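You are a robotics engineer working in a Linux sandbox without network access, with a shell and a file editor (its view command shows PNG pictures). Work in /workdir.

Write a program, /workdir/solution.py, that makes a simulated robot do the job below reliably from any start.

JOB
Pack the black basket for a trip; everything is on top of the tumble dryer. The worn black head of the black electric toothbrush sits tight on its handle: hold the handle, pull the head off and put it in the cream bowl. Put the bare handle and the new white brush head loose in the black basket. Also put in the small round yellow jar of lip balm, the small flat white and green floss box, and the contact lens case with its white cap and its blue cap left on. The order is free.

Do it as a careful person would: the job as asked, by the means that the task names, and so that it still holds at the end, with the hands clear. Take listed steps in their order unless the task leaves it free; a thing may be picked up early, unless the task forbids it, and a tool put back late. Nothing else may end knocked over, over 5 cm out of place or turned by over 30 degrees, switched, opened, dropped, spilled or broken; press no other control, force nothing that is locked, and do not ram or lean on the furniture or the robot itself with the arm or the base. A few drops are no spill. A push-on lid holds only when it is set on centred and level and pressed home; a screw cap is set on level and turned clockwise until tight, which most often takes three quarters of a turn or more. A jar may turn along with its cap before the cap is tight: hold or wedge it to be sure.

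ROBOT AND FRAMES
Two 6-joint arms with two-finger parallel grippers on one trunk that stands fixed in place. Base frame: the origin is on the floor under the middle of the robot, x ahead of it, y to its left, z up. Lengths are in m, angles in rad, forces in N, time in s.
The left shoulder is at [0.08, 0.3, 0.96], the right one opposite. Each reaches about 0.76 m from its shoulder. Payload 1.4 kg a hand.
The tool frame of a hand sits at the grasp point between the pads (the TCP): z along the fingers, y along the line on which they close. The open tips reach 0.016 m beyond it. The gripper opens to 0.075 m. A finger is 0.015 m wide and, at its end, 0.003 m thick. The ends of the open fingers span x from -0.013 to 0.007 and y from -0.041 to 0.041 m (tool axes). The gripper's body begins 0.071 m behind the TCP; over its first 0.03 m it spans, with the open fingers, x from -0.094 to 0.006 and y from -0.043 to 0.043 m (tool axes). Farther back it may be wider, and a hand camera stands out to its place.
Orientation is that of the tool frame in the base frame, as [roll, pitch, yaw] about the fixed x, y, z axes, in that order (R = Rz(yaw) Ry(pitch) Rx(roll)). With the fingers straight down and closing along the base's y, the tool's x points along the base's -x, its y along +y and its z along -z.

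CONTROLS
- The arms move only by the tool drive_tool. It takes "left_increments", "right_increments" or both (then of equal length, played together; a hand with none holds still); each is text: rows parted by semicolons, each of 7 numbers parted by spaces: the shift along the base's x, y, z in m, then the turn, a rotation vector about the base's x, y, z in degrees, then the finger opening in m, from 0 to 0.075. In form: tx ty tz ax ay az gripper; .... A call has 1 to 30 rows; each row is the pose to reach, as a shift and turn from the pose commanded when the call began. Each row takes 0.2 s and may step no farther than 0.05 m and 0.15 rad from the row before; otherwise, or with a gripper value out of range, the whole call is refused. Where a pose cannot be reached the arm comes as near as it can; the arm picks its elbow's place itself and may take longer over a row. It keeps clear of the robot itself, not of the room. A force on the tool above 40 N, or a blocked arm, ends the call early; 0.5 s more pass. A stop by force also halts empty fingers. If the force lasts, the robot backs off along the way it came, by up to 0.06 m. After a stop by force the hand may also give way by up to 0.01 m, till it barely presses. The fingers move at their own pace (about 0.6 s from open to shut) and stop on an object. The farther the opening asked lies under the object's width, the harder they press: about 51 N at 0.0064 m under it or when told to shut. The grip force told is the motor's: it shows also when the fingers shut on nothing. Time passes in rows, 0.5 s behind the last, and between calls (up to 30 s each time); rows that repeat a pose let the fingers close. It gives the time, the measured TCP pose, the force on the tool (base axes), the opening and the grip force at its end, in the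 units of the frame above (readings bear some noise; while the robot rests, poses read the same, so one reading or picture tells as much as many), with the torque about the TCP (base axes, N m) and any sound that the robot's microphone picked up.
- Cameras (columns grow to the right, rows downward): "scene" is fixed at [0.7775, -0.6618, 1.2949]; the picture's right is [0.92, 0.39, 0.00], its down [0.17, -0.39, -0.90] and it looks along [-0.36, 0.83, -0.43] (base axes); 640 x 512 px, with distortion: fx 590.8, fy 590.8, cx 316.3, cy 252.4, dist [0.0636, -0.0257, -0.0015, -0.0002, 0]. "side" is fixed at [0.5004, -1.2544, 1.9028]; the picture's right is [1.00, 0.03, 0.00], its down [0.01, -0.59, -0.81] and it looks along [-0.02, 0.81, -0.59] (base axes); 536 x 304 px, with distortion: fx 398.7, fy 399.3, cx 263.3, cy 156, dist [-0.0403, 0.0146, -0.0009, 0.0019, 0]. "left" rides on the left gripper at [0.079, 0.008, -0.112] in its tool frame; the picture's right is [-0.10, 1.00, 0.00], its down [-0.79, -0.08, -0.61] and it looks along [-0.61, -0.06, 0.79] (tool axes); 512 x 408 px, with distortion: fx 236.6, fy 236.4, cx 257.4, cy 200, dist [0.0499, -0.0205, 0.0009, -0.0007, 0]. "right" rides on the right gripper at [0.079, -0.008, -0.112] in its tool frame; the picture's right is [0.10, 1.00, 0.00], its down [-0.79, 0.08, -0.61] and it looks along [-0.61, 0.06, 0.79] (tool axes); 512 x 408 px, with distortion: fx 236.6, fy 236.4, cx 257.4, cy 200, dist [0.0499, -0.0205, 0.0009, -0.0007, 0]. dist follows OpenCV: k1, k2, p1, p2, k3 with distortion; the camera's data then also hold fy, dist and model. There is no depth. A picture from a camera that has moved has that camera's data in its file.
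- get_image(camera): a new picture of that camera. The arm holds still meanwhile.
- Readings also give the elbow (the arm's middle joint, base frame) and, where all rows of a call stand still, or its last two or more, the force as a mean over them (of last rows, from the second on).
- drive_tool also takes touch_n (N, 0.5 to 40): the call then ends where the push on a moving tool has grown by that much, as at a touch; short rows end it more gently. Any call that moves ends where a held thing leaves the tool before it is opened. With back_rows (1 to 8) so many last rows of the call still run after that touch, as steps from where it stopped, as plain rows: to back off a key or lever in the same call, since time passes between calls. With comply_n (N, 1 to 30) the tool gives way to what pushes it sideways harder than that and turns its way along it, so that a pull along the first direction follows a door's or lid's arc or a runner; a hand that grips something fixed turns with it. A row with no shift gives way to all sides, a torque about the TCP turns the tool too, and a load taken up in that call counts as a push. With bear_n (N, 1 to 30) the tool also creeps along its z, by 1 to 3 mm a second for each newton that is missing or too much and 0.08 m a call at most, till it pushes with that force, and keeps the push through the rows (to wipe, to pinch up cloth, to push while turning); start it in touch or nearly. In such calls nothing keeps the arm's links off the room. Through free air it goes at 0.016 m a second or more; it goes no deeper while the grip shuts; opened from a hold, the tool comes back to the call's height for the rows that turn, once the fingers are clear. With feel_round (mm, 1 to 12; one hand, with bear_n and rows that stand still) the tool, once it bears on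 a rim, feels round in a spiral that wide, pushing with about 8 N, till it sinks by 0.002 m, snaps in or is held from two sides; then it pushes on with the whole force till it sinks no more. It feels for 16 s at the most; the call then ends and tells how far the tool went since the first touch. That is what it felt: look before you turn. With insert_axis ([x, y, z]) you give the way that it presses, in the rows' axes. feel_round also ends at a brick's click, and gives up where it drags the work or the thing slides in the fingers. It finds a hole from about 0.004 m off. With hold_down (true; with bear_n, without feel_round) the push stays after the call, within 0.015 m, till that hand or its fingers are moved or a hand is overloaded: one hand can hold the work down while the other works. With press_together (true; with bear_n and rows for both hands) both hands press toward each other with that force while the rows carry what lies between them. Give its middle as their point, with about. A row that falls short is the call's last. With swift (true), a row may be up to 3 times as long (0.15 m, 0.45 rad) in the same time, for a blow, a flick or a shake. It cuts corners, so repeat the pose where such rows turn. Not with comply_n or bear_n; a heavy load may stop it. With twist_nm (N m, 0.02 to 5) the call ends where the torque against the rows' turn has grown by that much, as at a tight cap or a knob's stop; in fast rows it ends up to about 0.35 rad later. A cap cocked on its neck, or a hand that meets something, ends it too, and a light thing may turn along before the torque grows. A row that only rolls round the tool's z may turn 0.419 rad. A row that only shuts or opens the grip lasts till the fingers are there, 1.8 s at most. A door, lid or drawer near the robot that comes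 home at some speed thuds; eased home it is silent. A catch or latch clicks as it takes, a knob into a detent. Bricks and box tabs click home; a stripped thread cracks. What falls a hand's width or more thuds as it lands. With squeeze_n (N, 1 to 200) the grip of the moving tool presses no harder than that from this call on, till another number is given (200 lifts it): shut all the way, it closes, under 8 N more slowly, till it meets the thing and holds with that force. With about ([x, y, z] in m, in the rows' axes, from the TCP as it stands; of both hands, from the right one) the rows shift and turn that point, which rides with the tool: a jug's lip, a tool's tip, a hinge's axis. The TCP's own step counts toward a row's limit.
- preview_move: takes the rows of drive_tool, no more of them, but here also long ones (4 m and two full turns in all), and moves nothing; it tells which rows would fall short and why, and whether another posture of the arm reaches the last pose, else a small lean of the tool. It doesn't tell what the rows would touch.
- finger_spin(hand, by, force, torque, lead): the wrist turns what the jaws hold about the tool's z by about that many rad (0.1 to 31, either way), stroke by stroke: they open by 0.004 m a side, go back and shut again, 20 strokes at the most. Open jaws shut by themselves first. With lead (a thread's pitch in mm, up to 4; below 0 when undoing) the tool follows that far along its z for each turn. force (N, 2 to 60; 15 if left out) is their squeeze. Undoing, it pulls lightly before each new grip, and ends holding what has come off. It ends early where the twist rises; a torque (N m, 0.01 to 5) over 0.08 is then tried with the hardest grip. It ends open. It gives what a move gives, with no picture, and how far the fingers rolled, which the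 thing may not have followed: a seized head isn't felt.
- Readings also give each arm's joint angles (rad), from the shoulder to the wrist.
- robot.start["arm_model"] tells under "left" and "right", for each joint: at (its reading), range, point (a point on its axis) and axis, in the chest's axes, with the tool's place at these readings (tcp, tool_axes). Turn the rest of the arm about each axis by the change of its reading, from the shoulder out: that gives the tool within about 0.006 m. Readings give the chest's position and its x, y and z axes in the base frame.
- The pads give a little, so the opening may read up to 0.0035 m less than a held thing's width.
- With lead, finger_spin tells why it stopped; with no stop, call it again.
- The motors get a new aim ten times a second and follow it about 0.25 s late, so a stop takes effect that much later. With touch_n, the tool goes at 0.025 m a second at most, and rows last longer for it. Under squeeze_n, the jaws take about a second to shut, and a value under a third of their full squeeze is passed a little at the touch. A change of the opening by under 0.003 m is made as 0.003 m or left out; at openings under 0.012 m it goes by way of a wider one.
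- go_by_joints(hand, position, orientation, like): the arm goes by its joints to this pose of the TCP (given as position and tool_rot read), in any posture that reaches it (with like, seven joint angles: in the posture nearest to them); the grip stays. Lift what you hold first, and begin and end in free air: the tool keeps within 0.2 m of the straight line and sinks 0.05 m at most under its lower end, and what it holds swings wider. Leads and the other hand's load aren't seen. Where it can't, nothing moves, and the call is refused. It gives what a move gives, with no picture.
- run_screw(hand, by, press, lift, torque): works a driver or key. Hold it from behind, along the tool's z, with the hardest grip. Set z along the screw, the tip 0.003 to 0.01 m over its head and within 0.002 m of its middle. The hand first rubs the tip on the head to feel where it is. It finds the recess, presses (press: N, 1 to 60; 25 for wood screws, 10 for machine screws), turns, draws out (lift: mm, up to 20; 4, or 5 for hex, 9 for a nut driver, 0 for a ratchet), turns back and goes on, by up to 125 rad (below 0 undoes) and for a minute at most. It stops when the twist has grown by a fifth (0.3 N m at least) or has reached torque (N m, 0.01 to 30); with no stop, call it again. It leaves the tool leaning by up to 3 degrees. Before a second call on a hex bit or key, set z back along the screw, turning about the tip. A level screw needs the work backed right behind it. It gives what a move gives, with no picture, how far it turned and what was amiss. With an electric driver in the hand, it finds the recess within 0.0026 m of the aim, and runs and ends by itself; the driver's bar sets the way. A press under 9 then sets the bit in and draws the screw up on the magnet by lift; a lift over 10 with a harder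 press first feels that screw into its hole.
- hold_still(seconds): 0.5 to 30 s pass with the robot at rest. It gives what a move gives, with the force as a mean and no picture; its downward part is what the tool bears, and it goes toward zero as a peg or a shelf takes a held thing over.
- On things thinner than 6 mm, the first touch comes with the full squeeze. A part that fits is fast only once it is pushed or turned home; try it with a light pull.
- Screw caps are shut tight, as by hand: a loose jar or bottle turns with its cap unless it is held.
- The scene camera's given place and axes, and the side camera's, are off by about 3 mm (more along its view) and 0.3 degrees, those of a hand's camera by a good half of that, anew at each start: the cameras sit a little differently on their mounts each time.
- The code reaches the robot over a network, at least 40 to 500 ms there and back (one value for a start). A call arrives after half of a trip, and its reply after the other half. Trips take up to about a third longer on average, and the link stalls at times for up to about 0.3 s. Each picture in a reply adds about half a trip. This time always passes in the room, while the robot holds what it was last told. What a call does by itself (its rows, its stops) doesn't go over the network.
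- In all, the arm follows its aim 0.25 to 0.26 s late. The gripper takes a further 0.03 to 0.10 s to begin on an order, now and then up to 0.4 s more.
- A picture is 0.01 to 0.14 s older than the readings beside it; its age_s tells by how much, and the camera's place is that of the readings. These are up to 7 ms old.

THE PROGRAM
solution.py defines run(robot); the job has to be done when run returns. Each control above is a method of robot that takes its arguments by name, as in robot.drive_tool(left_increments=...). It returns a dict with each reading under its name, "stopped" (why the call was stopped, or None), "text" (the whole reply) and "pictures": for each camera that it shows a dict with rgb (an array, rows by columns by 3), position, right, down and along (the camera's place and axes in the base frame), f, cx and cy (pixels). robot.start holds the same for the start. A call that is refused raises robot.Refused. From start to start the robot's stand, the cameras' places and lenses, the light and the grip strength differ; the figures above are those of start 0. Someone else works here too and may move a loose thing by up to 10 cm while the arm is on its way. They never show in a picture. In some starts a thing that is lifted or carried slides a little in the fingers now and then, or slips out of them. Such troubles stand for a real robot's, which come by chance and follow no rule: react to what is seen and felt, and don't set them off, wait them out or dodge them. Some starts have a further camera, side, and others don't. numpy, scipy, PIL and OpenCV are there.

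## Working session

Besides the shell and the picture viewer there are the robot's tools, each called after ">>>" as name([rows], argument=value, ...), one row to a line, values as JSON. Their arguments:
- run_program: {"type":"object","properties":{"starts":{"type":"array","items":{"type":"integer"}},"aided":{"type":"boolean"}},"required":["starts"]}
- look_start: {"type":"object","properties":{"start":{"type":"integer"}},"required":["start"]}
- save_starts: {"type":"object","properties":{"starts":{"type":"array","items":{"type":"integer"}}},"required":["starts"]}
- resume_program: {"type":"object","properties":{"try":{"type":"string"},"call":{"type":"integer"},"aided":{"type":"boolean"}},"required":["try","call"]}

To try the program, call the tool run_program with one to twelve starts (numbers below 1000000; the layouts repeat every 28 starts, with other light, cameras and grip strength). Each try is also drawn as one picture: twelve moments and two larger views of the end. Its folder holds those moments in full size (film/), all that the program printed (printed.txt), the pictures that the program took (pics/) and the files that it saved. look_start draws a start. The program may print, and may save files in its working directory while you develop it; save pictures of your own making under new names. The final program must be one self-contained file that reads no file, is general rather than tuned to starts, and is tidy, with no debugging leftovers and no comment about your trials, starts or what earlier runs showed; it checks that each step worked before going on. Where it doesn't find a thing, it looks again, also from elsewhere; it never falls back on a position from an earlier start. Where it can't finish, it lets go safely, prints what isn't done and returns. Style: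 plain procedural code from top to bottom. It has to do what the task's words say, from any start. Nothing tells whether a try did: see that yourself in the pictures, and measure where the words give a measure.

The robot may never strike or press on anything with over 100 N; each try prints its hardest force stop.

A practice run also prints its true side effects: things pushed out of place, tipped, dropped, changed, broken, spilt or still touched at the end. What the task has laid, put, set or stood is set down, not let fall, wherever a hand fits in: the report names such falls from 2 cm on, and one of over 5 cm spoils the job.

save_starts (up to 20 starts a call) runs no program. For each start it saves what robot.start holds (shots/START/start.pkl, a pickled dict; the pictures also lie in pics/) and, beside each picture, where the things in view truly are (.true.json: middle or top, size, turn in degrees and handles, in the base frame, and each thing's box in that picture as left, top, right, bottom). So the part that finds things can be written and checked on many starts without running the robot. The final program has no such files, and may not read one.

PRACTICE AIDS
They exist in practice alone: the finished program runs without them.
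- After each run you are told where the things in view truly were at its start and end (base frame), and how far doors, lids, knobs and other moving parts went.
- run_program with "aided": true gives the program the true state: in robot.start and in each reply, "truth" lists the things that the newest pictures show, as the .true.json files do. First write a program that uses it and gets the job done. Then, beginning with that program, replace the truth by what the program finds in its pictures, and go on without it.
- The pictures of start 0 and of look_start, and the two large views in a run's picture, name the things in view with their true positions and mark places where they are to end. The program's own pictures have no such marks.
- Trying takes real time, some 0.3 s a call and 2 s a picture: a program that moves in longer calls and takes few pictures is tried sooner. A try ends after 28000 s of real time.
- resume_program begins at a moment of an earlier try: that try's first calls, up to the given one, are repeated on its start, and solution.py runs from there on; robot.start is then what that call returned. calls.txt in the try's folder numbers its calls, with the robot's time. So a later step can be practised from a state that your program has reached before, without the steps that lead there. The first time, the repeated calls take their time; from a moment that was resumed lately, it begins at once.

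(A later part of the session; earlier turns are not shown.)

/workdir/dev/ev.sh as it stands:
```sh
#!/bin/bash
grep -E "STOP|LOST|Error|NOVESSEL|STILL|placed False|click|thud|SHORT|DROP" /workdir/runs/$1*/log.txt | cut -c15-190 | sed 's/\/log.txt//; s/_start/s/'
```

```bash
cd /workdir && bash dev/ev.sh 027 2>&1 | tail -80
```

```text
027s62:[83 t153] placed False <0.010,-0.003,0.051|84,26,-14> miss [-0.003,-0.0023,-0.0115] [-3.0, -0.9, 4.8] 0.0250
027s64:[74 t108] STOP row 6 (right hand): the held thing left the tool; the commanded 
027s64:[75 t113] LOST lens case <0.449,-0.093,0.955|-0,20,2>
027s64:[86 t126] STOP row 6 (right hand): the held thing left the tool; the commanded 
027s64:[87 t130] LOST lens case <0.440,-0.090,0.948|-12,10,10>
027s64:[217 t308] STOP row 5 (right hand): the held thing left the tool; the commanded 
027s64:[218 t312] LOST handle <0.458,0.190,0.924|34,42,13>
027s66:[185 t349] SHORT right hand out of reach, approached as far as the arm can: row 1 (row 1: the arm is stretched; short by 0.003 m and 0.03
027s66:[186 t351] SHORT right hand out of reach, approached as far as the arm can: row 1 (row 1: the arm is stretched; short by 0.003 m and 0.01
027s72:[169 t285] placed False <0.006,-0.002,0.052|-56,11,22> miss [-0.0031,-0.0014,-0.0076] [-7.6, 0.2, 1.8] 0.0218
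027s72:[186 t308] SHORT right hand out of reach, approached as far as the arm can: row 2 (row 2: the arm is stretched; short by 0.009 m and 0.12
027s72:[187 t309] SHORT right hand out of reach, approached as far as the arm can: row 1 (row 1: the arm is stretched; short by 0.006 m and 0.05
027s73:[164 t273] NOVESSEL
```

```bash
cd /workdir && wc -l src/*.py && cat dev/build.py && ls runs | tail -15
```

```text
  329 src/1_geometry.py
  359 src/2_vision.py
  284 src/3_motion.py
  244 src/4_plans.py
  439 src/5_task.py
 1655 total
import glob,sys
files=sorted(glob.glob('/workdir/src/[0-9]_*.py'))
src=''.join(open(f).read() for f in files)
mode=sys.argv[1] if len(sys.argv)>1 else 'dev'
if mode=='final':
    src=''.join(l for l in src.splitlines(True) if not l.rstrip().endswith('#D')).rstrip()+'\n'
else:
    if mode!='dev': src+=open(mode).read()
    src+=open('/workdir/dev/harness.py').read()
compile(src,'solution.py','exec')
open('/workdir/solution.py','w').write(src)
print(len(src.splitlines()),'lines')
026_start3
026_start4
026_start5
027_start62
027_start63
027_start64
027_start65
027_start66
027_start67
027_start68
027_start69
027_start70
027_start71
027_start72
027_start73
```

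```bash
cd /workdir && cat src/1_geometry.py
```

```text
"""Pack the black basket and put the toothbrush's worn head in the cream bowl.

Things are found by fitting their outlines to the hand cameras' pictures. The
basket's outline also tells how far each arm's joints lie from their readings.
Poses are 4 x 4 matrices in the base frame; lengths are in m, angles in rad.
"""
import cv2
import numpy as np
from scipy.spatial import cKDTree
from scipy.spatial.transform import Rotation

HANDS = ("left", "right")
DEG = np.pi / 180
JOINTS = [0, 1, 3, 4, 5, 6]
APPLIANCE_HEIGHT = 0.85
WORK_X = (0.28, 0.82)
WORK_Y = (-0.42, 0.50)
FULL_OPEN = 0.075
ROW_STEP = 0.025
LONG_STEP = 0.045
ROW_TURN = 0.12
FAR = 0.03
WALL = 0.003
FLOOR = 0.003
BLOCKED = 0.02
PULL = 0.16
CRAMPED = -0.09
HOPELESS = -0.3

# Where each thing goes, and the x and y aimed at in that vessel.
GOALS = {"floss": ("basket", -0.04, 0), "lip balm": ("basket", 0.058, 0.015), "lens case": ("basket", 0.01, 0),
         "new head": ("basket", -0.02, 0.022), "worn head": ("bowl", 0, 0), "handle": ("basket", 0, -0.012)}
COLOURED = ("floss", "lip balm", "lens case")

state = {}


# ---------------------------------------------------------------- geometry

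def shift(x=0.0, y=0.0, z=0.0):
    x, y, z = np.broadcast_arrays(x, y, z)
    pose = np.tile(np.eye(4), x.shape + (1, 1))
    pose[..., :3, 3] = np.stack([x, y, z], -1)
    return pose


def turn(axis, angle):
    angle = np.asarray(angle, float)
    i, j = {"x": (1, 2), "y": (2, 0), "z": (0, 1)}[axis]
    pose = np.tile(np.eye(4), angle.shape + (1, 1))
    pose[..., i, i] = pose[..., j, j] = np.cos(angle)
    pose[..., j, i] = np.sin(angle)
    pose[..., i, j] = -np.sin(angle)
    return pose


def twist(values):
    """The pose for a shift and a rotation vector."""
    values = np.asarray(values, float)
    pose = shift(values[..., 0], values[..., 1], values[..., 2])
    spins = Rotation.from_rotvec(values[..., 3:6].reshape(-1, 3).copy())
    pose[..., :3, :3] = spins.as_matrix().reshape(values.shape[:-1] + (3, 3))
    return pose


def difference(start, end):
    """Shift and rotation vector, in base axes, from one pose to another."""
    spin = Rotation.from_matrix(end[:3, :3] @ start[:3, :3].T).as_rotvec()
    return np.r_[end[:3, 3] - start[:3, 3], spin]


def displaced(pose, values):
    """The pose shifted, and turned about its own origin, in base axes."""
    result = twist(values) @ pose
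    result[..., :3, 3] = pose[..., :3, 3] + np.asarray(values)[..., :3]
    return result


def inv(pose):
    return np.linalg.inv(pose)


def moved(pose, points):
    return points @ np.swapaxes(pose[..., :3, :3], -1, -2) + pose[..., None, :3, 3]


def heading(pose):
    return np.arctan2(pose[..., 1, 0], pose[..., 0, 0])


def pointing(yaw, pitch, roll=0.0):
    """Fingers down, leaning ahead by pitch, rolled sideways, then turned by yaw."""
    return turn("z", yaw) @ turn("x", roll) @ turn("y", np.pi - np.asarray(pitch))


def combinations(*ranges):
    return [axis.ravel() for axis in np.meshgrid(*ranges, indexing="ij")]


def span(low, high, step):
    return np.arange(low, high + step / 2, step)


# ---------------------------------------------------------------- the things

def slab(half_length, half_width, corner, z, x=0.0):
    """Points round a level rectangle with rounded corners."""
    points = []
    for quarter, (sx, sy) in enumerate([(1, 1), (-1, 1), (-1, -1), (1, -1)]):
        for angle in (quarter + np.linspace(0, 1, 7)) * np.pi / 2:
            points.append([x + sx * (half_length - corner) + corner * np.cos(angle),
                           sy * (half_width - corner) + corner * np.sin(angle), z])
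    return np.array(points)


def upright(profile, x=0.0):
    """Points of a round upright body, from pairs of height and radius."""
    return np.concatenate([slab(radius, radius, radius, z, x) for z, radius in profile])


def lying(profile, z, x=0.0):
    """Points of a round body that lies along x, from pairs of place and radius."""
    return upright(profile)[:, [2, 0, 1]] + [x, 0, z]


def patch(start, end, half_width, z):
    """A grid of points on a level rectangle."""
    return np.transpose(combinations(np.linspace(start, end, 8), np.linspace(-half_width, half_width, 9), [z]))


def in_layers(lower, upper, count):
    return np.concatenate([lower + share * (upper - lower) for share in np.linspace(0, 1, count)])


HANDLE_AXIS = 0.015
HEAD_AXIS = 0.006
HEAD_ON_HANDLE = -0.116
HANDLE = [(-0.075, 0.0056), (-0.0706, 0.0118), (-0.045, 0.0137), (-0.01, 0.0135), (0.02, 0.0131),
          (0.0724, 0.012), (0.0754, 0.009)]
STEM = [(-0.029, 0.0031), (-0.005, 0.0041), (0.018, 0.005), (0.041, 0.006)]
TIP = [(-0.040, 0.002), (-0.038, 0.0047), (-0.034, 0.006), (-0.030, 0.0047), (-0.028, 0.002)]

# parts: convex bodies with their colours; anchor: a point in the part that the colour mark
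# picks out; size: half length, half width, corner radius, height, taper; period: the turn
# after which the thing looks the same; grips: place along x, the hand's yaw and its
# leeway in degrees, the width between the fingers and the best pitch in degrees; ends: grips
# by which a long thing can be drawn away from a wall; signs: patches that have to show a mark
# on a least share of their points; least: the least share of each colour's outline on edges;
# lookalikes: things that show the same mark, so that they have to be found and masked first.
THINGS = {
    "basket": dict(
        parts=[("black", in_layers(slab(0.0847, 0.040, 0.003, 0), slab(0.0943, 0.049, 0.005, 0.09), 2))],
        mark="jet", anchor=(0, 0, 0.045), size=(0.0945, 0.0495, 0.006, 0.09, 0.0095), period=180),
    "bowl": dict(
        parts=[("cream", upright([(0, 0.032), (0.022, 0.0423), (0.046, 0.0478)]))],
        signs=[("cream", patch(-0.025, 0.025, 0.025, 0.046), 0.65)], least=[0.6],
        mark="cream", anchor=(0, 0, 0.03), size=(0.048, 0.048, 0.048, 0.046, 0.014), period=0),
    "mug": dict(
        parts=[("teal", upright([(0, 0.0302), (0.096, 0.0338)]))],
        mark="teal", anchor=(0, 0, 0.05), size=(0.036, 0.036, 0.036, 0.097, 0), period=0),
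    "lip balm": dict(
        parts=[("yellow", upright([(0.001, 0.0175), (0.026, 0.0175)]))],
        mark="yellow", anchor=(0, 0, 0.014), size=(0.018, 0.018, 0.018, 0.026, 0), period=0,
        grips=[(0.0, 0, 180, 0.036, 25)]),
    "lens case": dict(
        parts=[("blue", upright([(0.005, 0.015), (0.016, 0.015)], 0.016)),
               ("white", upright([(0.011, 0.015), (0.016, 0.015)], -0.016))],
        least=[0.65, 0.5], mark="blue", anchor=(0.016, 0, 0.014), size=(0.031, 0.015, 0.015, 0.016, 0), period=360,
        grips=[(0.0, 0, 0, 0.028, 20), (0.0, 180, 0, 0.028, 20)]),
    "floss": dict(
        parts=[("green", np.concatenate([slab(0.004, 0.0205, 0.002, 0.0145, 0.0195),
                                         slab(0.002, 0.021, 0.002, 0.003, 0.023)])),
               ("white", slab(0.0195, 0.0195, 0.004, 0.015, -0.004))],
        signs=[("print", patch(0.003, 0.010, 0.012, 0.016), 0.0)], least=[0.65, 0.0],
        mark="green", anchor=(0.021, 0, 0.014), size=(0.025, 0.021, 0.004, 0.016, 0), period=360,
        grips=[(-0.005, 0, 0, 0.042, 20), (0.0, 180, 0, 0.042, 20),
               (0.0, 90, 0, 0.05, 20), (0.0, -90, 0, 0.05, 20)]),
    "new head": dict(
        parts=[("white", lying([(place, radius - 0.001) for place, radius in STEM], HEAD_AXIS + 0.001, -0.005))],
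        signs=[("mint", patch(-0.041, -0.027, 0.012, HEAD_AXIS), 0.06),
               ("pale", patch(-0.03, 0.025, 0.011, HEAD_AXIS), 0.8)],
        least=[0.72], lookalikes=("floss", "toothbrush", "worn head"),
        mark="mint", anchor=(-0.034, 0, HEAD_AXIS), size=(0.041, 0.008, 0.006, 0.013, 0), period=360,
        grips=[(0.008, 0, 0, 0.0095, 20), (0.008, 180, 0, 0.0095, 20)]),
    "worn head": dict(
        parts=[("black", lying(STEM, HEAD_AXIS)), ("black", lying(TIP, HEAD_AXIS))],
        signs=[("mint", patch(-0.044, -0.024, 0.018, HEAD_AXIS), 0.02),
               ("light", patch(0.05, 0.062, 0.003, HEAD_AXIS), 0.3)],
        mark="mint", anchor=(-0.034, 0, HEAD_AXIS), size=(0.041, 0.008, 0.006, 0.013, 0), period=360,
        grips=[(0.008, 0, 0, 0.0095, 20), (0.008, 180, 0, 0.0095, 20)]),
    "handle": dict(
        parts=[("black", lying(HANDLE, HANDLE_AXIS))],
        signs=[("jet", patch(-0.055, 0.055, 0.007, HANDLE_AXIS), 0.15)]
        + [("light", patch(side * 0.095, side * 0.115, 0.009, HANDLE_AXIS), 0.6) for side in (-1, 1)],
        mark="black", anchor=(0, 0, HANDLE_AXIS), size=(0.076, 0.014, 0.006, 0.028, 0), period=360,
        grips=[(0.005, 180, 0, 0.027, 20), (-0.005, 0, 0, 0.027, 20)],
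        ends=[(along, way, 0, 0.026, 20) for along in (-0.06, 0.062) for way in (0, 180)]),
    "toothbrush": dict(
        parts=[("black", lying(HANDLE, HANDLE_AXIS)),
               ("dark", lying(STEM, HANDLE_AXIS, HEAD_ON_HANDLE)),
               ("dark", lying(TIP, HANDLE_AXIS, HEAD_ON_HANDLE))],
        signs=[("jet", patch(-0.055, 0.055, 0.007, HANDLE_AXIS), 0.15)],
        mark="black", anchor=(-0.04, 0, HANDLE_AXIS), size=(0.117, 0.014, 0.006, 0.028, 0), middle=-0.041,
        period=360, grips=[(-0.045, 0, 0, 0.027, 32), (0.014, 180, 0, 0.027, 32)],
        ends=[(along, way, 0, width, 20) for along, width in ((-0.135, 0.007), (-0.11, 0.01), (0.062, 0.025))
              for way in (0, 180)]),
}
# For the pull, the left hand has the toothbrush's head and the right hand its handle.
PULL_GRIPS = {"left": (-0.106, 0, 0, 0.01, 33), "right": (0.005, 180, 0, 0.027, 28)}


# ---------------------------------------------------------------- the arms

def forward(hand, angles):
    """The tool's pose at these joint angles."""
    model = state["arms"][hand]
    pose = state["chest"]
    for joint, angle in zip(JOINTS, np.moveaxis(angles, -1, 0)):
        axis, point = np.array(model["axis"][joint]), np.array(model["point"][joint])
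        spin = np.multiply.outer(angle - model["at"][joint], np.r_[0, 0, 0, axis / np.linalg.norm(axis)])
        pose = pose @ twist(spin + np.r_[point, 0, 0, 0]) @ shift(*-point)
    tool = shift(*model["tcp"])
    tool[:3, :3] = Rotation.from_matrix(np.transpose(model["tool_axes"])).as_matrix()
    return pose @ tool


def posture(hand, poses):
    """Heading, shoulder, elbow and wrist angles of the linkage, and its stretch (1 is straight)."""
    model = state["arms"][hand]
    point, axis = np.array(model["point"]), np.array(model["axis"])
    upper, fore = np.linalg.norm(point[3] - point[1]), np.linalg.norm(point[4] - point[3])
    crossing = point[6] + axis[6] * ((point[5] - point[6]) @ axis[6])
    local = inv(state["chest"]) @ poses
    wrist = moved(local, (np.array(model["tool_axes"]) @ (crossing - model["tcp"]))[None])[..., 0, :]
    yaw = np.arctan2(wrist[..., 1] - point[0, 1], wrist[..., 0] - point[0, 0])
    axes = turn("z", -yaw) @ local
    lean = np.arctan2(axes[..., 0, 2], -axes[..., 2, 2])
    side = np.arcsin(np.clip(axes[..., 1, 2], -1, 1))
    rest = turn("x", -side) @ turn("y", lean) @ axes
    roll = np.arctan2(-rest[..., 0, 1], rest[..., 1, 1])
    link = np.linalg.norm(crossing - point[4])
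    out = (np.linalg.norm(wrist[..., :2] - point[0, :2], axis=-1)
           - np.linalg.norm(point[1, :2] - point[0, :2]) - link * np.sin(lean))
    up = wrist[..., 2] - point[1, 2] + link * np.cos(lean)
    reach = np.hypot(out, up)
    elbow = np.arccos(np.clip((reach ** 2 - upper ** 2 - fore ** 2) / (2 * upper * fore), -1, 1))
    shoulder = np.arctan2(out, up) - np.arctan2(fore * np.sin(elbow), upper + fore * np.cos(elbow))
    angles = np.stack([yaw, shoulder, elbow, np.pi - lean - shoulder - elbow, side, roll], -1)
    return angles, reach / (upper + fore)


def inverse(hand, poses):
    """Joint angles for tool poses, and how much room the arm has left there (below 0: none)."""
    model = state["arms"][hand]
    axis, limits = np.array(model["axis"]), np.array(model["range"])[JOINTS]
    home = np.array(model["at"])[JOINTS]
    signs = np.sign([axis[0, 2], axis[1, 1], axis[3, 1], axis[4, 1], axis[5, 0], axis[6, 2]])
    linkage, stretch = posture(hand, poses)
    angles = home + signs * (linkage - posture(hand, forward(hand, home))[0])
    read = angles - joint_errors(hand)
    room = np.minimum(read - limits[:, 0], limits[:, 1] - read).min(-1) - 0.06
    return angles, np.minimum(room, (0.982 - stretch) * 5)


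def arm_slice(hand):
    return slice(0, 6) if hand == "left" else slice(6, 12)


def joint_errors(hand):
    return state["estimate"][arm_slice(hand)]


def read_pose(hand):
    pose = shift(*state["reading"][hand + "_position"])
    pose[:3, :3] = Rotation.from_euler("xyz", state["reading"][hand + "_tool_rot"]).as_matrix()
    return pose


def read_angles(hand):
    return np.array(state["reading"][hand + "_joint angles"])[JOINTS]


def correction(hand, angles, errors):
    """Takes a pose that rides on the hand from where it is read to where it is."""
    return forward(hand, angles + errors) @ inv(forward(hand, angles))


def tool_pose(hand):
    return correction(hand, read_angles(hand), joint_errors(hand)) @ read_pose(hand)


def finger_gap(hand):
    return state["reading"][hand + "_finger_gap"]


def top():
    """Height of the dryer's top."""
    return state["estimate"][12]


def on_top(x, y, yaw):
    return shift(x, y, top()) @ turn("z", yaw)


def begin(robot):
    """Sets up what is known at the start.

    The estimate holds six joint errors for each arm, the top's height and the basket's x, y and yaw.
    """
    start = robot.start
    chest = shift(*start["chest position"])
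    chest[:3, :3] = np.transpose(start["chest axes"])
    state.clear()
    state.update(robot=robot, reading=start, arms=start["arm_model"], chest=chest,
                 estimate=np.r_[np.zeros(12), APPLIANCE_HEIGHT, 0, 0, 0],
                 spread=np.diag(np.r_[np.zeros(12), 0.004, 1, 1, 1] ** 2),
                 places={}, held={}, packed={}, commanded={}, gaps={}, widths={}, lost={},
                 resting=["mug", "bowl", "lip balm", "floss", "lens case", "toothbrush", "new head"])
    for hand in HANDS:
        angles = read_angles(hand)
        tool = forward(hand, angles)
        lever = np.transpose([difference(tool, forward(hand, angles + 1e-4 * unit))[:3] / 1e-4
                              for unit in np.eye(6)])
        certainty = np.eye(6) / (3.5 * DEG) ** 2 + lever.T @ lever / 0.004 ** 2
        state["spread"][arm_slice(hand), arm_slice(hand)] = inv(certainty)
        state["commanded"][hand] = read_pose(hand)
        state["gaps"][hand] = FULL_OPEN
```

```bash
cd /workdir && cat src/2_vision.py
```

```text
# ---------------------------------------------------------------- seeing

FINGER_TIP = np.array([(0.009, 0, 0.013), (0.009, 0.002, 0.013), (-0.001, 0, 0.013),
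                       (0.009, 0.008, -0.019), (-0.03, 0, -0.019), (0.009, 0, -0.019)])
FINGER_ROOT = np.array([(0.009, 0.008, -0.019), (-0.03, 0, -0.019), (0.009, 0, -0.019),
                        (0.009, 0.024, -0.053), (0.008, 0.024, -0.072), (0.008, 0, -0.072),
                        (-0.06, 0, -0.045), (-0.06, 0.024, -0.075)])
PALM = np.array(combinations([-0.094, 0.009], [-0.05, 0.05], [-0.064, -0.13])).T
WRIST = np.array(combinations([-0.13, -0.01], [-0.04, 0.04], [-0.1, -0.28])).T
STALK = np.array(combinations([-0.02, 0.097], [-0.02, 0.02], [-0.095, -0.13])).T


def hand_bodies(gap):
    fingers = [(body + [0, gap / 2, 0]) * [1, side, 1] for body in (FINGER_TIP, FINGER_ROOT) for side in (-1, 1)]
    return fingers + [PALM]


def pixels(view, points):
    """Where points, given in the camera's frame, lie in the picture."""
    lens = view["lens"]
    k1, k2, p1, p2, k3 = lens["dist"]
    depth = np.maximum(points[..., 2], 1e-3)
    x, y = np.clip(points[..., 0] / depth, -6, 6), np.clip(points[..., 1] / depth, -6, 6)
    r2 = np.minimum(x * x + y * y, 2.2)
    radial = 1 + r2 * (k1 + r2 * (k2 + r2 * k3))
    return np.stack([lens["f"] * (x * radial + 2 * p1 * x * y + p2 * (r2 + 2 * x * x)) + lens["cx"],
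                     lens["fy"] * (y * radial + p1 * (r2 + 2 * y * y) + 2 * p2 * x * y) + lens["cy"]], -1)


def ahead(points):
    """The corners of a convex body, cut off just before the camera."""
    front, back = points[points[:, 2] >= 0.02], points[points[:, 2] < 0.02]
    share = (front[:, None, 2:] - 0.02) / (front[:, None, 2:] - back[None, :, 2:])
    return np.concatenate([front, (front[:, None] + share * (back[None] - front[:, None])).reshape(-1, 3)])


def footprint(view, bodies, pose, margin):
    """The pixels that convex bodies at this pose cover."""
    mask = np.zeros(view["shape"], np.uint8)
    for body in bodies:
        points = ahead(moved(inv(view["camera"]) @ pose, body))
        if len(points) > 2:
            corners = np.round(pixels(view, points)).astype(np.int32)
            cv2.fillConvexPoly(mask, cv2.convexHull(corners), 1)
    return cv2.dilate(mask, cv2.getStructuringElement(cv2.MORPH_ELLIPSE, (2 * margin + 1,) * 2)) > 0


def sample(image, spots):
    """Values of a picture between its pixels; NaN outside it."""
    flat = spots.reshape(-1, 2).astype(np.float32)
    padded = np.pad(flat, ((0, 1024 - len(flat) % 1024), (0, 0))).reshape(-1, 1024, 2)
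    values = cv2.remap(image, padded, None, cv2.INTER_LINEAR, borderValue=np.nan)
    return values.ravel()[:len(flat)].reshape(spots.shape[:-1])


def make_view(camera, picture):
    """Turns a picture into colour maps that do not depend on the light, with the hands masked out."""
    read = shift(*picture["position"])
    read[:3, :3] = Rotation.from_matrix(np.transpose([picture[key] for key in ("right", "down", "along")])).as_matrix()
    rgb = cv2.GaussianBlur(np.asarray(picture["rgb"], np.float32), (0, 0), 0.7)
    view = dict(name=camera, seen=[], lens=picture, shape=rgb.shape[:2], read=read, camera=read)
    if camera in HANDS:
        view["camera"] = correction(camera, read_angles(camera), joint_errors(camera)) @ read
    hidden = np.zeros(view["shape"], bool)
    for hand in HANDS:
        bodies = hand_bodies(finger_gap(hand)) + ([] if hand == camera else [WRIST, STALK])
        hidden |= footprint(view, bodies, tool_pose(hand), 4 if hand == camera else 7)
    grey = rgb.mean(2)
    white = np.percentile(grey[~hidden], 80)
    surface = rgb[~hidden & (grey > 0.55 * white) & (rgb.max(2) < 248)]
    tint = np.median(surface / surface.mean(1, keepdims=True), 0) if len(surface) > 200 else np.ones(3)
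    red, green, blue = np.moveaxis(rgb / tint.astype(np.float32), 2, 0)
    level = 0.5 * cv2.GaussianBlur(grey, (0, 0), 4) + 0.2 * white
    light = grey / white
    view["colours"] = dict(
        black=-np.log(np.minimum(light, 0.7) + 0.05) / 0.5,
        white=np.log(np.maximum(light, 0.15)) / 0.05,
        yellow=(red - blue) / level / 0.25,
        blue=(blue - red) / level / 0.25,
        green=(green - red) / level / 0.12,
        teal=((green + blue) / 2 - red) / level / 0.07,
        cream=cv2.GaussianBlur(red - blue, (0, 0), 0.8) / level / 0.045)
    view["colours"]["dark"] = view["colours"]["black"]
    smooth = cv2.GaussianBlur(rgb / tint.astype(np.float32), (0, 0), 0.8)
    red, green, blue = np.moveaxis(smooth / (smooth.mean(2, keepdims=True) + 0.05 * white), 2, 0)
    view["marks"] = dict(
        jet=light < 0.26,
        black=light < 0.45,
        yellow=(red - blue > 0.4) & (green - blue > 0.2),
        blue=(blue - red > 0.6) & (blue - green > 0.35),
        green=(green - red > 0.25) & (green > blue - 0.03),
        teal=(green - red > 0.1) & (blue - red > 0.1) & (np.abs(blue - green) < 0.15),
        mint=(green - red > 0.07) & (green - blue > 0.03) & (light > 0.25),
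        print=(green - red > 0.035) & (light > 0.25),
        pale=light > 0.3,
        light=light > 0.45,
        cream=(red - blue > 0.06) & (red - blue < 0.45) & (light > 0.3))
    view["light"] = light
    view["hidden"] = hidden
    return view


def colour_maps(view, name, hidden):
    return {colour: np.where(hidden, np.nan, view["colours"][colour]).astype(np.float32)
            for colour, _ in THINGS[name]["parts"]}


def outline(view, name, relative, spacing):
    """Points along a thing's outline (in its own frame), with outward normals in the picture and colours."""
    hulls = []
    for colour, body in THINGS[name]["parts"]:
        points = ahead(moved(relative, body))
        if len(points) > 2:
            flat = points[:, :2] / points[:, 2:] * view["lens"]["f"]
            order = cv2.convexHull(flat.astype(np.float32), returnPoints=False)[:, 0]
            edges = np.roll(flat[order], -1, 0) - flat[order]
            lengths = np.linalg.norm(edges, axis=1) + 1e-9
            hulls.append((colour, points[order], flat[order], lengths, edges[:, ::-1] * [1, -1] / lengths[:, None]))
    spots, normals, colours = [np.zeros((0, 3))], [np.zeros((0, 2))], []
    for index, (colour, points, flat, lengths, outward) in enumerate(hulls):
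        ends = np.r_[0, np.cumsum(lengths)]
        along = np.arange(spacing / 2, ends[-1], spacing)
        edge = np.searchsorted(ends, along) - 1
        share = ((along - ends[edge]) / lengths[edge])[:, None]
        first, second = points[edge], np.roll(points, -1, 0)[edge]
        share = share / second[:, 2:] / (share / second[:, 2:] + (1 - share) / first[:, 2:])
        spot = first + share * (second - first)
        seen = spot[:, :2] / spot[:, 2:] * view["lens"]["f"]
        keep = np.abs(seen).max(1) < 0.8 * view["shape"][1]
        for other, (_, _, corners, _, sides) in enumerate(hulls):
            if other != index:
                keep &= (seen @ sides.T - (corners * sides).sum(1)).max(1) > 1
        spots.append(spot[keep])
        normals.append(outward[edge][keep])
        colours += [colour] * keep.sum()
    return moved(inv(relative), np.concatenate(spots)), np.concatenate(normals), np.array(colours, str)


def match_edges(view, maps, name, relative, reach):
    """For each outline point, the strongest edge of its colour within reach pixels (NaN if none)."""
    points, normals, colours = outline(view, name, relative, 3)
    spots = pixels(view, moved(relative, points))
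    steps = span(-reach - 1.5, reach + 1.5, 0.5)
    profiles = np.full((len(points), len(steps)), np.nan)
    for colour, image in maps.items():
        mine = colours == colour
        profiles[mine] = sample(image, spots[mine, None] + normals[mine, None] * steps[:, None])
    drops = profiles[:, :-4] - profiles[:, 4:]
    if name == "bowl":
        shading = sample(view["colours"]["white"], spots[:, None] + normals[:, None] * steps[:, None])
        drops += 0.4 * np.minimum(np.abs(shading[:, :-4] - shading[:, 4:]), 2.5)
    visible = np.isfinite(drops[:, drops.shape[1] // 2])
    drops = np.nan_to_num(drops, nan=-1)
    beside = np.array([drops[:, :-2], drops[:, 2:]])
    peaks = (drops[:, 1:-1] >= beside.max(0)) & (beside.min(0) > 0)
    nearness = 1 - 0.4 * np.abs(steps[3:-3]) / reach
    best = (drops[:, 1:-1] * peaks * nearness).argmax(1)
    before, peak, after = (drops[np.arange(len(best)), best + k] for k in range(3))
    offset = steps[3:-3][best] + 0.25 * (before - after) / np.minimum(before - 2 * peak + after, -1e-6)
    offset[~visible | (peak < 0.35) | ~peaks[np.arange(len(best)), best]] = np.nan
    return points, normals, colours, spots + normals * offset[:, None], visible


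def fit_outline(view, maps, name, relative_of, prior, spread, start, reaches):
    """Fits the values that relative_of turns into the thing's pose in the camera's frame.

    Gives the values, their spread and, for each colour, the share of the visible outline that lies on
    edges and the share of the outline that is visible. One more value takes up the swelling by blur.
    """
    prior, values = np.r_[prior, 0.3], np.r_[start, 0.3]
    certainty = np.diag(np.r_[np.zeros(len(start)), 1 / 0.5 ** 2])
    certainty[:-1, :-1] = inv(spread)
    for reach in reaches:
        points, normals, colours, edges, visible = match_edges(view, maps, name, relative_of(values[:-1]), reach)
        found = np.isfinite(edges[:, 0])

        def misses(guess):
            spots = pixels(view, moved(relative_of(guess[:-1]), points[found]))
            return ((spots - edges[found]) * normals[found]).sum(1) - guess[-1]

        miss = misses(values)
        slopes = np.transpose([(misses(values + 1e-5 * unit) - miss) / 1e-5 for unit in np.eye(len(values))])
        for _ in range(4):
            weights = np.where(colours[found] == "white", 0.1, 0.3) / (1 + (miss / max(0.8, reach / 3)) ** 2)
            normal = slopes.T @ (weights[:, None] * slopes) + certainty
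            step = np.linalg.solve(normal, slopes.T @ (weights * miss) + certainty @ (values - prior))
            values, miss = values - step, miss - slopes @ step
    good = np.zeros(len(found), bool)
    good[found] = np.abs(miss) < np.where(np.isin(colours[found], ["white", "cream"]), 2.5, 1.6)
    parts = [colours == colour for colour in maps]
    quality = np.array([good[part].sum() / max(6, visible[part].sum()) for part in parts])
    shown = np.array([visible[part].sum() / max(1, part.sum()) for part in parts])
    return values[:-1], inv(normal)[:-1, :-1], quality, shown


def signs_of(view, name, relative, hidden, unseen):
    """For each of a thing's signs, how far the share of its patch that shows it lies over the least share."""
    shares = []
    for mark, points, least in THINGS[name].get("signs", []):
        image = np.where(hidden, np.nan, view["marks"][mark]).astype(np.float32)
        values = sample(image, pixels(view, moved(relative, points)))
        values = values[np.isfinite(values)]
        shares.append(values.mean() - least if len(values) > len(points) / 2 else unseen)
    return np.array(shares + [0])


def sight_range(name):
    return 0.55 if THINGS[name]["size"][3] > 0.04 else 0.4


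def guesses(view, maps, name, hidden, near):
    """The most likely x, y and yaw of a thing that rests on the top, best first."""
    thing = THINGS[name]
    step = 0.008 if thing["size"][3] > 0.04 else 0.003
    anchor = np.array(thing["anchor"], float)
    xs, ys = span(*WORK_X, step), span(*WORK_Y, step)
    grid = np.transpose(combinations(xs, ys, [top() + anchor[2]]))
    taken = hidden.copy()
    for other, pose in state["places"].items():
        if other in thing.get("lookalikes", ()):
            taken |= footprint(view, [thing_points(other)], pose, 10)
        elif other in view["seen"] and other != name:
            taken |= footprint(view, [thing_points(other)], pose, 5)
    mark = (view["marks"][thing["mark"]] & ~taken).astype(np.float32)
    seeds = sample(mark, pixels(view, moved(inv(view["camera"]), grid))) > 0.5
    if thing["mark"] == "mint":
        seeds = cv2.dilate(seeds.reshape(len(xs), -1).astype(np.uint8), np.ones((5, 5), np.uint8)).ravel() > 0
    if near is not None:
        seeds &= np.linalg.norm(grid - moved(near, anchor[None]), axis=1) < 0.03
    grid = grid[seeds & (np.linalg.norm(grid - view["camera"][:3, 3], axis=1) < sight_range(name))]
    cells = np.unique(np.floor(grid[:, :2] / 0.06), axis=0, return_inverse=True)[1].ravel()
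    yaws = np.arange(0, max(thing["period"], 1), 20) * DEG
    if near is not None and thing["period"] and thing["size"][0] > 0.05:
        yaws = heading(near) + np.array([-20, 0, 20]) * DEG
    fine = np.array([-8, -4, 0, 4, 8] if thing["period"] else [0]) * DEG
    weights = {colour: 0.4 if colour == "white" else 1 for colour in maps}
    results = []
    for cell in np.unique(cells):
        spots = grid[cells == cell]
        for yaw in yaws:
            relative = inv(view["camera"]) @ shift(*spots.mean(0)) @ turn("z", yaw) @ shift(*-anchor)
            extent = view["lens"]["f"] * thing["size"][0] / max(relative[2, 3], 0.05)
            points, normals, colours = outline(view, name, relative, max(extent / 9, 2))
            if len(points) < 12:
                continue
            outward = np.c_[normals, np.zeros(len(normals))] @ relative[:3, :3] * step
            x, spin = combinations(np.arange(len(spots)), yaw + fine)
            poses = shift(*spots[x].T) @ turn("z", spin) @ shift(*-anchor)
            relatives = (inv(view["camera"]) @ poses).astype(np.float32)
            scores = 0
            for colour, image in maps.items():
                mine = colours == colour
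                inner, outer = (sample(image, pixels(view, moved(relatives, probes.astype(np.float32))))
                                for probes in (points[mine] - outward[mine], points[mine] + outward[mine]))
                contrast = np.nan_to_num(np.clip(inner - outer, -1, 1), nan=0.2).sum(1) / max(mine.sum(), 1)
                scores = scores + contrast * weights[colour]
            best = scores.argmax()
            results.append((scores[best] / sum(weights.values()), *poses[best, :2, 3], spin[best]))
    chosen = []
    for score, *place in sorted(results, reverse=True):
        distinct = all(np.abs(np.subtract(place, other) / [0.01, 0.01, 0.3]).max() > 1 for other in chosen)
        if score > 0.25 and distinct and len(chosen) < 6:
            chosen.append(np.array(place))
    return chosen


def out_of_sight(view, name):
    """Pixels that tell nothing about a thing on the top: the hands, their loads and the vessels."""
    hidden = view["hidden"].copy()
    for hand, (load, pose) in state["held"].items():
        hidden |= footprint(view, [body for _, body in THINGS[load]["parts"]], tool_pose(hand) @ pose, 8)
    if name != "basket" and "basket" in state["places"]:
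        hidden |= footprint(view, [THINGS["basket"]["parts"][0][1]], state["places"]["basket"], 3)
    if name in ("worn head", "new head") and "worn head" in state["packed"]:
        hidden |= footprint(view, [upright([(0, 0.035), (0.04, 0.07), (0.07, 0.07)])], state["places"]["bowl"], 3)
    return hidden


def in_sight(view, name, pose):
    """The share of a thing at this pose that the picture would show."""
    points = moved(inv(view["camera"]) @ pose, thing_points(name))
    if points[:, 2].min() < 0.03 or np.linalg.norm(points.mean(0)) > sight_range(name):
        return 0.0
    return np.mean(sample((~out_of_sight(view, name)).astype(np.float32), pixels(view, points)) > 0.5)


def spot(view, name, near=None):
    """The pose of a thing that rests on the top, or None if this picture does not show it there."""
    hidden = out_of_sight(view, name)
    maps = colour_maps(view, name, hidden)
    to_camera = inv(view["camera"])
    spread = np.diag([0.006, 0.006, 0.15 if THINGS[name]["period"] else 1e-3]) ** 2
    starts = guesses(view, maps, name, hidden, near)
    if near is not None:
        starts.insert(0, np.r_[near[:2, 3], heading(near)])
    least = THINGS[name].get("least", 0.65)
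    best, best_score = None, 0
    for start in starts:
        place, _, quality, visible = fit_outline(view, maps, name, lambda values: to_camera @ on_top(*values),
                                                 start, spread, start, (7, 5, 4, 3, 3))
        signs = signs_of(view, name, to_camera @ on_top(*place), hidden, -1 if near is None else 0)
        score = (quality * (0.7 + 0.3 * visible)).mean() + 0.5 * np.minimum(signs, 0.4).sum()
        state.setdefault("trace", []).append((name, place, quality, visible, signs, score))  #D
        shown = visible.min() > 0.55 if near is None else visible[0] > 0.25 and visible.min() > 0.1
        sound = shown and (quality >= least).all() and signs.min() >= 0
        if sound and score > best_score + 0.02:
            best, best_score = on_top(*place), score
    return best


def shows_inside(view, name):
    """Whether a thing's colour shows in the opening of its vessel, where that colour tells it apart."""
    if name not in COLOURED + ("worn head",) or GOALS[name][0] not in view["seen"]:
        return False
    vessel = GOALS[name][0]
    length, width, corner, height, _ = THINGS[vessel]["size"]
    rim = slab(length - 0.006, width - 0.006, max(corner - 0.006, 0), height)
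    opening = footprint(view, [rim], state["places"][vessel], 0) & ~view["hidden"]
    return (view["marks"]["jet" if name == "worn head" else THINGS[name]["mark"]] & opening).sum() >= 12


def sight_basket(view):
    """Updates the basket's place and the joint errors from the basket's outline; tells if it showed."""
    hand = view["name"]
    hidden = out_of_sight(view, "basket")
    maps = colour_maps(view, "basket", hidden)
    angles, tool = read_angles(hand), read_pose(hand)
    lens_on_tool = inv(tool) @ view["read"]

    def relative_of(values):
        camera = correction(hand, angles, values[arm_slice(hand)]) @ tool @ twist(values[16:]) @ lens_on_tool
        return inv(camera) @ shift(*values[13:15], values[12]) @ turn("z", values[15])

    def attempt(place, loose, reaches):
        prior = np.r_[state["estimate"][:13], place, np.zeros(6)]
        spread = np.diag(np.r_[np.zeros(16), [0.0013] * 3, [0.004] * 3] ** 2)
        spread[:16, :16] = state["spread"] + np.diag(np.r_[[0.0015] * 12, 0, 0.0007, 0.0007, 0.004] ** 2)
        if loose:
            spread[13:16, :] = spread[:, 13:16] = 0
            spread[13:16, 13:16] = np.diag([0.05, 0.05, 0.5]) ** 2
        values, after, [quality], [visible] = fit_outline(view, maps, "basket", relative_of,
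                                                          prior, spread, prior, reaches)
        surprise = (values - prior) @ np.linalg.solve(spread, values - prior)
        state.setdefault("trace", []).append(("basket", values[13:16], quality, visible, surprise, loose))  #D
        if quality < 0.65 or visible < (0.4 if loose else 0.25) or surprise > 35:
            return False
        state["estimate"], state["spread"] = values[:16], after[:16, :16]
        state["places"]["basket"] = on_top(*values[13:16])
        view["camera"] = correction(hand, angles, joint_errors(hand)) @ view["read"]
        return True

    unsure = np.sqrt(np.trace(state["spread"][arm_slice(hand), arm_slice(hand)])) > 4.5 * DEG
    wide = (24, 16, 12, 8, 5, 3, 3)
    if "basket" in state["places"]:
        if any(attempt(state["estimate"][13:], False, wide[first:]) for first in ([0] if unsure else [3, 1])):
            return True
    return any(attempt(place, True, wide) for place in guesses(view, maps, "basket", hidden, None)[:2])
```

```bash
cd /workdir && cat src/3_motion.py
```

```text
# ---------------------------------------------------------------- keeping clear

def shell(layers, spacing):
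    """Points on a body whose layers are given as z, lowest x, highest x, lowest y and highest y."""
    points = []
    for lower, upper in zip(layers, layers[1:]):
        for z, x0, x1, y0, y1 in np.linspace(lower, upper, int((lower[0] - upper[0]) / spacing) + 2):
            corners = np.array([(x0, y0, z), (x1, y0, z), (x1, y1, z), (x0, y1, z), (x0, y0, z)])
            for start, end in zip(corners, corners[1:]):
                points.append(np.linspace(start, end, int(np.linalg.norm(end - start) / spacing) + 1, endpoint=False))
    return np.unique(np.concatenate(points).round(5), axis=0)


FINGER = shell([(0.016, -0.008, 0.007, 0, 0.003), (-0.05, -0.07, 0.008, 0, 0.025),
                (-0.071, -0.08, 0.008, 0, 0.025)], 0.011)
HOUSING = np.concatenate([
    shell([(-0.071, -0.094, 0.006, -0.043, 0.043), (-0.1, -0.094, 0.006, -0.043, 0.043)], 0.016),
    shell([(-0.13, -0.11, 0.0, -0.05, 0.05), (-0.23, -0.11, 0.0, -0.05, 0.05)], 0.04),
    shell([(-0.105, 0.0, 0.06, -0.008, 0.008), (-0.12, 0.0, 0.06, -0.008, 0.008)], 0.017),
    shell([(-0.098, 0.06, 0.1, -0.022, 0.022), (-0.135, 0.06, 0.1, -0.022, 0.022)], 0.015)])


def hand_points(gap):
    finger = FINGER + [0, gap / 2, 0]
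    return np.concatenate([finger, finger * [1, -1, 1], HOUSING])


def thing_points(name):
    """Points on the box round a thing, with its rounded corners."""
    length, width, corner, height, _ = THINGS[name]["size"]
    ring = slab(length, width, corner, 0, THINGS[name].get("middle", 0))[::3]
    ring = np.concatenate([np.linspace(start, end, int(np.linalg.norm(end - start) / 0.015) + 1, endpoint=False)
                           for start, end in zip(ring, np.roll(ring, -1, 0))])
    return np.concatenate([ring, ring + [0, 0, height]])


def distance_to(name, pose, points, kind="solid"):
    """How far points are from a thing: as a "solid", from a "hollow" vessel's walls or from their "inside" alone."""
    length, width, corner, height, taper = THINGS[name]["size"]
    x, y, z = np.moveaxis(moved(inv(pose).astype(np.float32), points), -1, 0)
    x, y = np.abs(x - THINGS[name].get("middle", 0)) - length + corner, np.abs(y) - width + corner
    side = np.hypot(np.maximum(x, 0), np.maximum(y, 0)) + np.minimum(np.maximum(x, y), 0) - corner
    if taper:
        inner = -side - WALL - taper * np.clip(1 - z / height, 0, 1)
        side = dict(solid=side - 0.004, hollow=np.maximum(side - 0.004, inner), inside=inner)[kind]
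    return np.hypot(np.maximum(side, 0), np.maximum(z - height, 0)) + np.minimum(np.maximum(side, z - height), 0)


def clearance(poses, points, things, kind="solid"):
    """For each pose, how far the points that ride on it stay from these things (FAR at the most)."""
    cloud = moved(poses.astype(np.float32), points.astype(np.float32))
    least = np.full(cloud.shape[:-1], FAR, np.float32)
    for name, pose in things.items():
        box = moved(pose, thing_points(name))
        low, high = box.min(0) - FAR, box.max(0) + FAR
        near = cloud[..., 2] < high[2]
        for axis in (0, 1):
            near &= (cloud[..., axis] > low[axis]) & (cloud[..., axis] < high[axis])
        least[near] = np.minimum(least[near], distance_to(name, pose, cloud[near], kind))
    return least.min(-1)


def apart(poses, points, others):
    """For each pose, how far the points that ride on it stay from other points (2 FAR at the most)."""
    return np.minimum(cKDTree(others).query(moved(poses, points), distance_upper_bound=2 * FAR)[0].min(-1), 2 * FAR)


def lowest(poses, points):
    """For each pose, how high the lowest of its points is over the top."""
    return (poses[..., 2, :3] @ points.T).min(-1) + poses[..., 2, 3] - top()


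def over_top(points):
    """How far points lie inside the part of the top that things were seen to stand on."""
    near, far = state["known top"]
    return np.minimum(points[..., :2] - near, far - points[..., :2]).min(-1)


def drop_margin(name, points):
    """How far a carried thing at these points is from falling where it could not be fetched back."""
    inside = over_top(points) + 0.015
    if name not in ("worn head", "toothbrush"):
        return inside
    local = np.abs(moved(inv(state["places"]["basket"]), points))[..., :2]
    return np.minimum(inside, (local - THINGS["basket"]["size"][:2]).max(-1) - 0.01)


def obstacles(*apart_from):
    return {name: pose for name, pose in state["places"].items() if name not in apart_from}


def load_points(hand):
    """Points of what the hand holds, in the tool's frame."""
    if hand not in state["held"]:
        return np.zeros((0, 3))
    name, pose = state["held"][hand]
    return moved(pose, thing_points(name))


def other_hand(hand):
    return HANDS[hand == "left"]


def body_of(hand):
    """Points of a hand and its load, where they are now."""
    return moved(tool_pose(hand), np.concatenate([hand_points(finger_gap(hand)), load_points(hand)]))


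def best_of(merit, low, high, count=300, rounds=7):
    """The values between low and high with the highest merit, and that merit, by ever closer sampling."""
    random = np.random.default_rng(0)
    low, high = np.array(low, float), np.array(high, float)
    values = random.uniform(low, high, (6 * count, len(low)))
    merits = merit(*values.T)
    for width in 0.16 * 0.68 ** np.arange(rounds):
        kept = np.argsort(-merits)[:count // 15]
        fresh = values[random.choice(kept, count)] + width * (high - low) * random.normal(size=(count, len(low)))
        fresh = np.clip(fresh, low, high)
        values, merits = np.concatenate([values[kept], fresh]), np.r_[merits[kept], merit(*fresh.T)]
    return values[merits.argmax()], merits.max()


def shortfall(value, wanted):
    return np.maximum(wanted - value, 0)


# ---------------------------------------------------------------- moving

def bearing(hand, poses):
    """The direction from the shoulder to these poses."""
    shoulder = moved(state["chest"], np.array(state["arms"][hand]["point"][:1]))[0]
    return np.arctan2(poses[..., 1, 3] - shoulder[1], poses[..., 0, 3] - shoulder[0])


def leaned_out(hand, poses, angles):
    """The poses with the fingers turned away from the shoulder by these angles."""
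    way = bearing(hand, poses)
    zero = np.zeros(np.broadcast(way, angles).shape)
    return displaced(poses, np.stack([zero, zero, zero, angles * np.sin(way), -angles * np.cos(way), zero], -1))


def within_reach(hand, poses):
    """The poses, leaned out just as far as the arm needs it, and the room that it then has."""
    options = leaned_out(hand, poses[:, None], span(0, 50, 1.5) * DEG)
    room = inverse(hand, options)[1]
    choice = np.minimum(room, 0).argmax(1)
    return options[np.arange(len(poses)), choice], room[np.arange(len(poses)), choice]


def between(start, end, step):
    """Poses from start (left out) to end, a row apart."""
    change = difference(start, end)
    count = int(max(np.linalg.norm(change[:3]) / step, np.linalg.norm(change[3:]) / ROW_TURN)) + 1
    return list(displaced(start, np.outer(np.arange(1, count + 1) / count, change)))


def as_read(hand, pose):
    """What the arm reads when its tool truly is at this pose."""
    return inv(correction(hand, inverse(hand, pose)[0] - joint_errors(hand), joint_errors(hand))) @ pose


def play(rows, **options):
    """Drives the hands through lists of commanded poses; tells whether they got to the end."""
    count = max(map(len, rows.values()))
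    for first in range(0, count, 24):
        batch = {hand: [poses[min(row, len(poses) - 1)] for row in range(first, min(first + 24, count))]
                 for hand, poses in rows.items()}
        for hand, poses in batch.items():
            poses[:1] = between(state["commanded"][hand], poses[0], LONG_STEP)
            changes = [difference(state["commanded"][hand], pose) / np.repeat([1, DEG], 3) for pose in poses]
            options[hand + "_increments"] = "; ".join(
                " ".join(f"{value:.5f}" for value in (*change, state["gaps"][hand])) for change in changes)
        state["reading"] = state["robot"].drive_tool(**options)
        stopped = bool(state["reading"]["stopped"])
        cut_short = stopped or "out of reach" in state["reading"]["text"]
        for hand, poses in batch.items():
            state["commanded"][hand] = read_pose(hand) if cut_short else poses[-1]
            miss = difference(state["commanded"][hand], poses[-1])
            stopped = stopped or np.linalg.norm(miss[:3]) > 0.025 or np.linalg.norm(miss[3:]) > 0.25
        if stopped:
            return False
    return True


def follow(hand, path, step=ROW_STEP, **options):
    """Moves a hand through true poses."""
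    rows = [state["commanded"][hand]]
    for pose in path:
        rows += between(rows[-1], as_read(hand, pose), step)
    return play({hand: rows[1:]}, **options)


def nudge(hand, change, step=ROW_STEP, **options):
    """Shifts and turns the commanded pose of a hand."""
    start = state["commanded"][hand]
    return play({hand: between(start, displaced(start, change), step)}, **options)


def pressing(hand):
    """How far under the hand its command lies."""
    return read_pose(hand)[2, 3] - state["commanded"][hand][2, 3]


def approach(hand, path):
    """Goes from pose to pose, making up for the soft joints each time; tells whether nothing was in the way."""
    for pose in path:
        miss = difference(read_pose(hand), as_read(hand, pose))
        if np.linalg.norm(miss[:3]) > 0.0015 and not (nudge(hand, miss, 0.012) and pressing(hand) < BLOCKED):
            return False
    return True


def set_gap(hand, gap, **options):
    state["gaps"][hand] = float(np.clip(gap, 0, FULL_OPEN))
    return play({hand: [state["commanded"][hand]] * 2}, **options)


def route(hand, goal):
    """The lowest and straightest way to the goal, up, across and down, that keeps clear; or else the clearest."""
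    start = tool_pose(hand)
    ends = inverse(hand, np.array([start, goal]))[0]
    count = max(len(between(start, goal, ROW_STEP)) + 1, int(np.abs(ends[1] - ends[0]).max() / ROW_TURN) + 2)
    across = forward(hand, np.linspace(*ends, count))
    across[:, :3, 3] = np.linspace(start[:3, 3], goal[:3, 3], count)
    arc = np.sin(np.linspace(0, np.pi, count))
    load, others = load_points(hand), body_of(other_hand(hand))
    points = np.concatenate([hand_points(max(finger_gap(hand), state["gaps"][hand])), load])
    bends = span(-0.09, 0.09, 0.045) if len(load) else [0]
    options = np.transpose(combinations(span(min(start[2, 3], goal[2, 3]), top() + 0.25, 0.015), bends, bends))
    best, best_margin = None, -np.inf
    for level, x, y in sorted(options, key=lambda option: option[0] + 0.6 * np.hypot(*option[1:])):
        raised = shift(x * arc, y * arc, shortfall(across[:, 2, 3], level)) @ across
        path = np.array([start] + between(start, raised[0], 0.02) + list(raised) + between(raised[-1], goal, 0.02))
        to_ends = np.linalg.norm(path[:, None, :2, 3] - [start[:2, 3], goal[:2, 3]], axis=-1)
        path, room = within_reach(hand, path)
        free = np.minimum(clearance(path, points, obstacles()), lowest(path, points) + 0.005)
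        if len(load):
            free = np.minimum(free, drop_margin(state["held"][hand][0], moved(path, load).mean(1)) + 0.02)
        free = np.minimum(free, apart(path, points[::3], others) - 0.01)
        wanted = np.minimum(0.02, (free[[0, -1]] - 0.003 + 0.4 * to_ends).min(1))
        margin = min((free - wanted).min(), room.min() / 5 + 0.01)
        if margin > best_margin:
            best, best_margin = path[1:], margin
        if margin >= 0:
            break
    return best, best_margin


def note_loss(hand):
    """From now on the hand's load counts as lying somewhere on the top."""
    name, pose = state["held"].pop(hand)
    state["resting"].append(name)
    state["lost"][name] = tool_pose(hand) @ pose
    log("LOST", name, tool_pose(hand))  #D


def holds(hand):
    """Whether the hand has a load that has not slipped out."""
    if hand in state["held"] and finger_gap(hand) < 0.6 * state["widths"][hand]:
        note_loss(hand)
    return hand in state["held"]


def travel(hand, goal):
    """Takes a hand to a pose in free air; tells whether it got there with all that it held.

    A hand that is held up on its way goes back to where it started.
    """
    loaded, start = holds(hand), tool_pose(hand)
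    path, margin = route(hand, goal)
    log("travel", hand, len(path), "margin", margin, "top", path[:, 2, 3].max())  #D
    if margin < -0.02:
        return False
    arrived = follow(hand, path, LONG_STEP)
    if not arrived:
        set_gap(hand, state["gaps"][hand])
    if holds(hand) != loaded:
        return False
    if not arrived:
        reached = np.linalg.norm(path[:, :3, 3] - tool_pose(hand)[:3, 3], axis=1).argmin()
        follow(hand, [*path[:reached][::-1], start])
    return arrived
```

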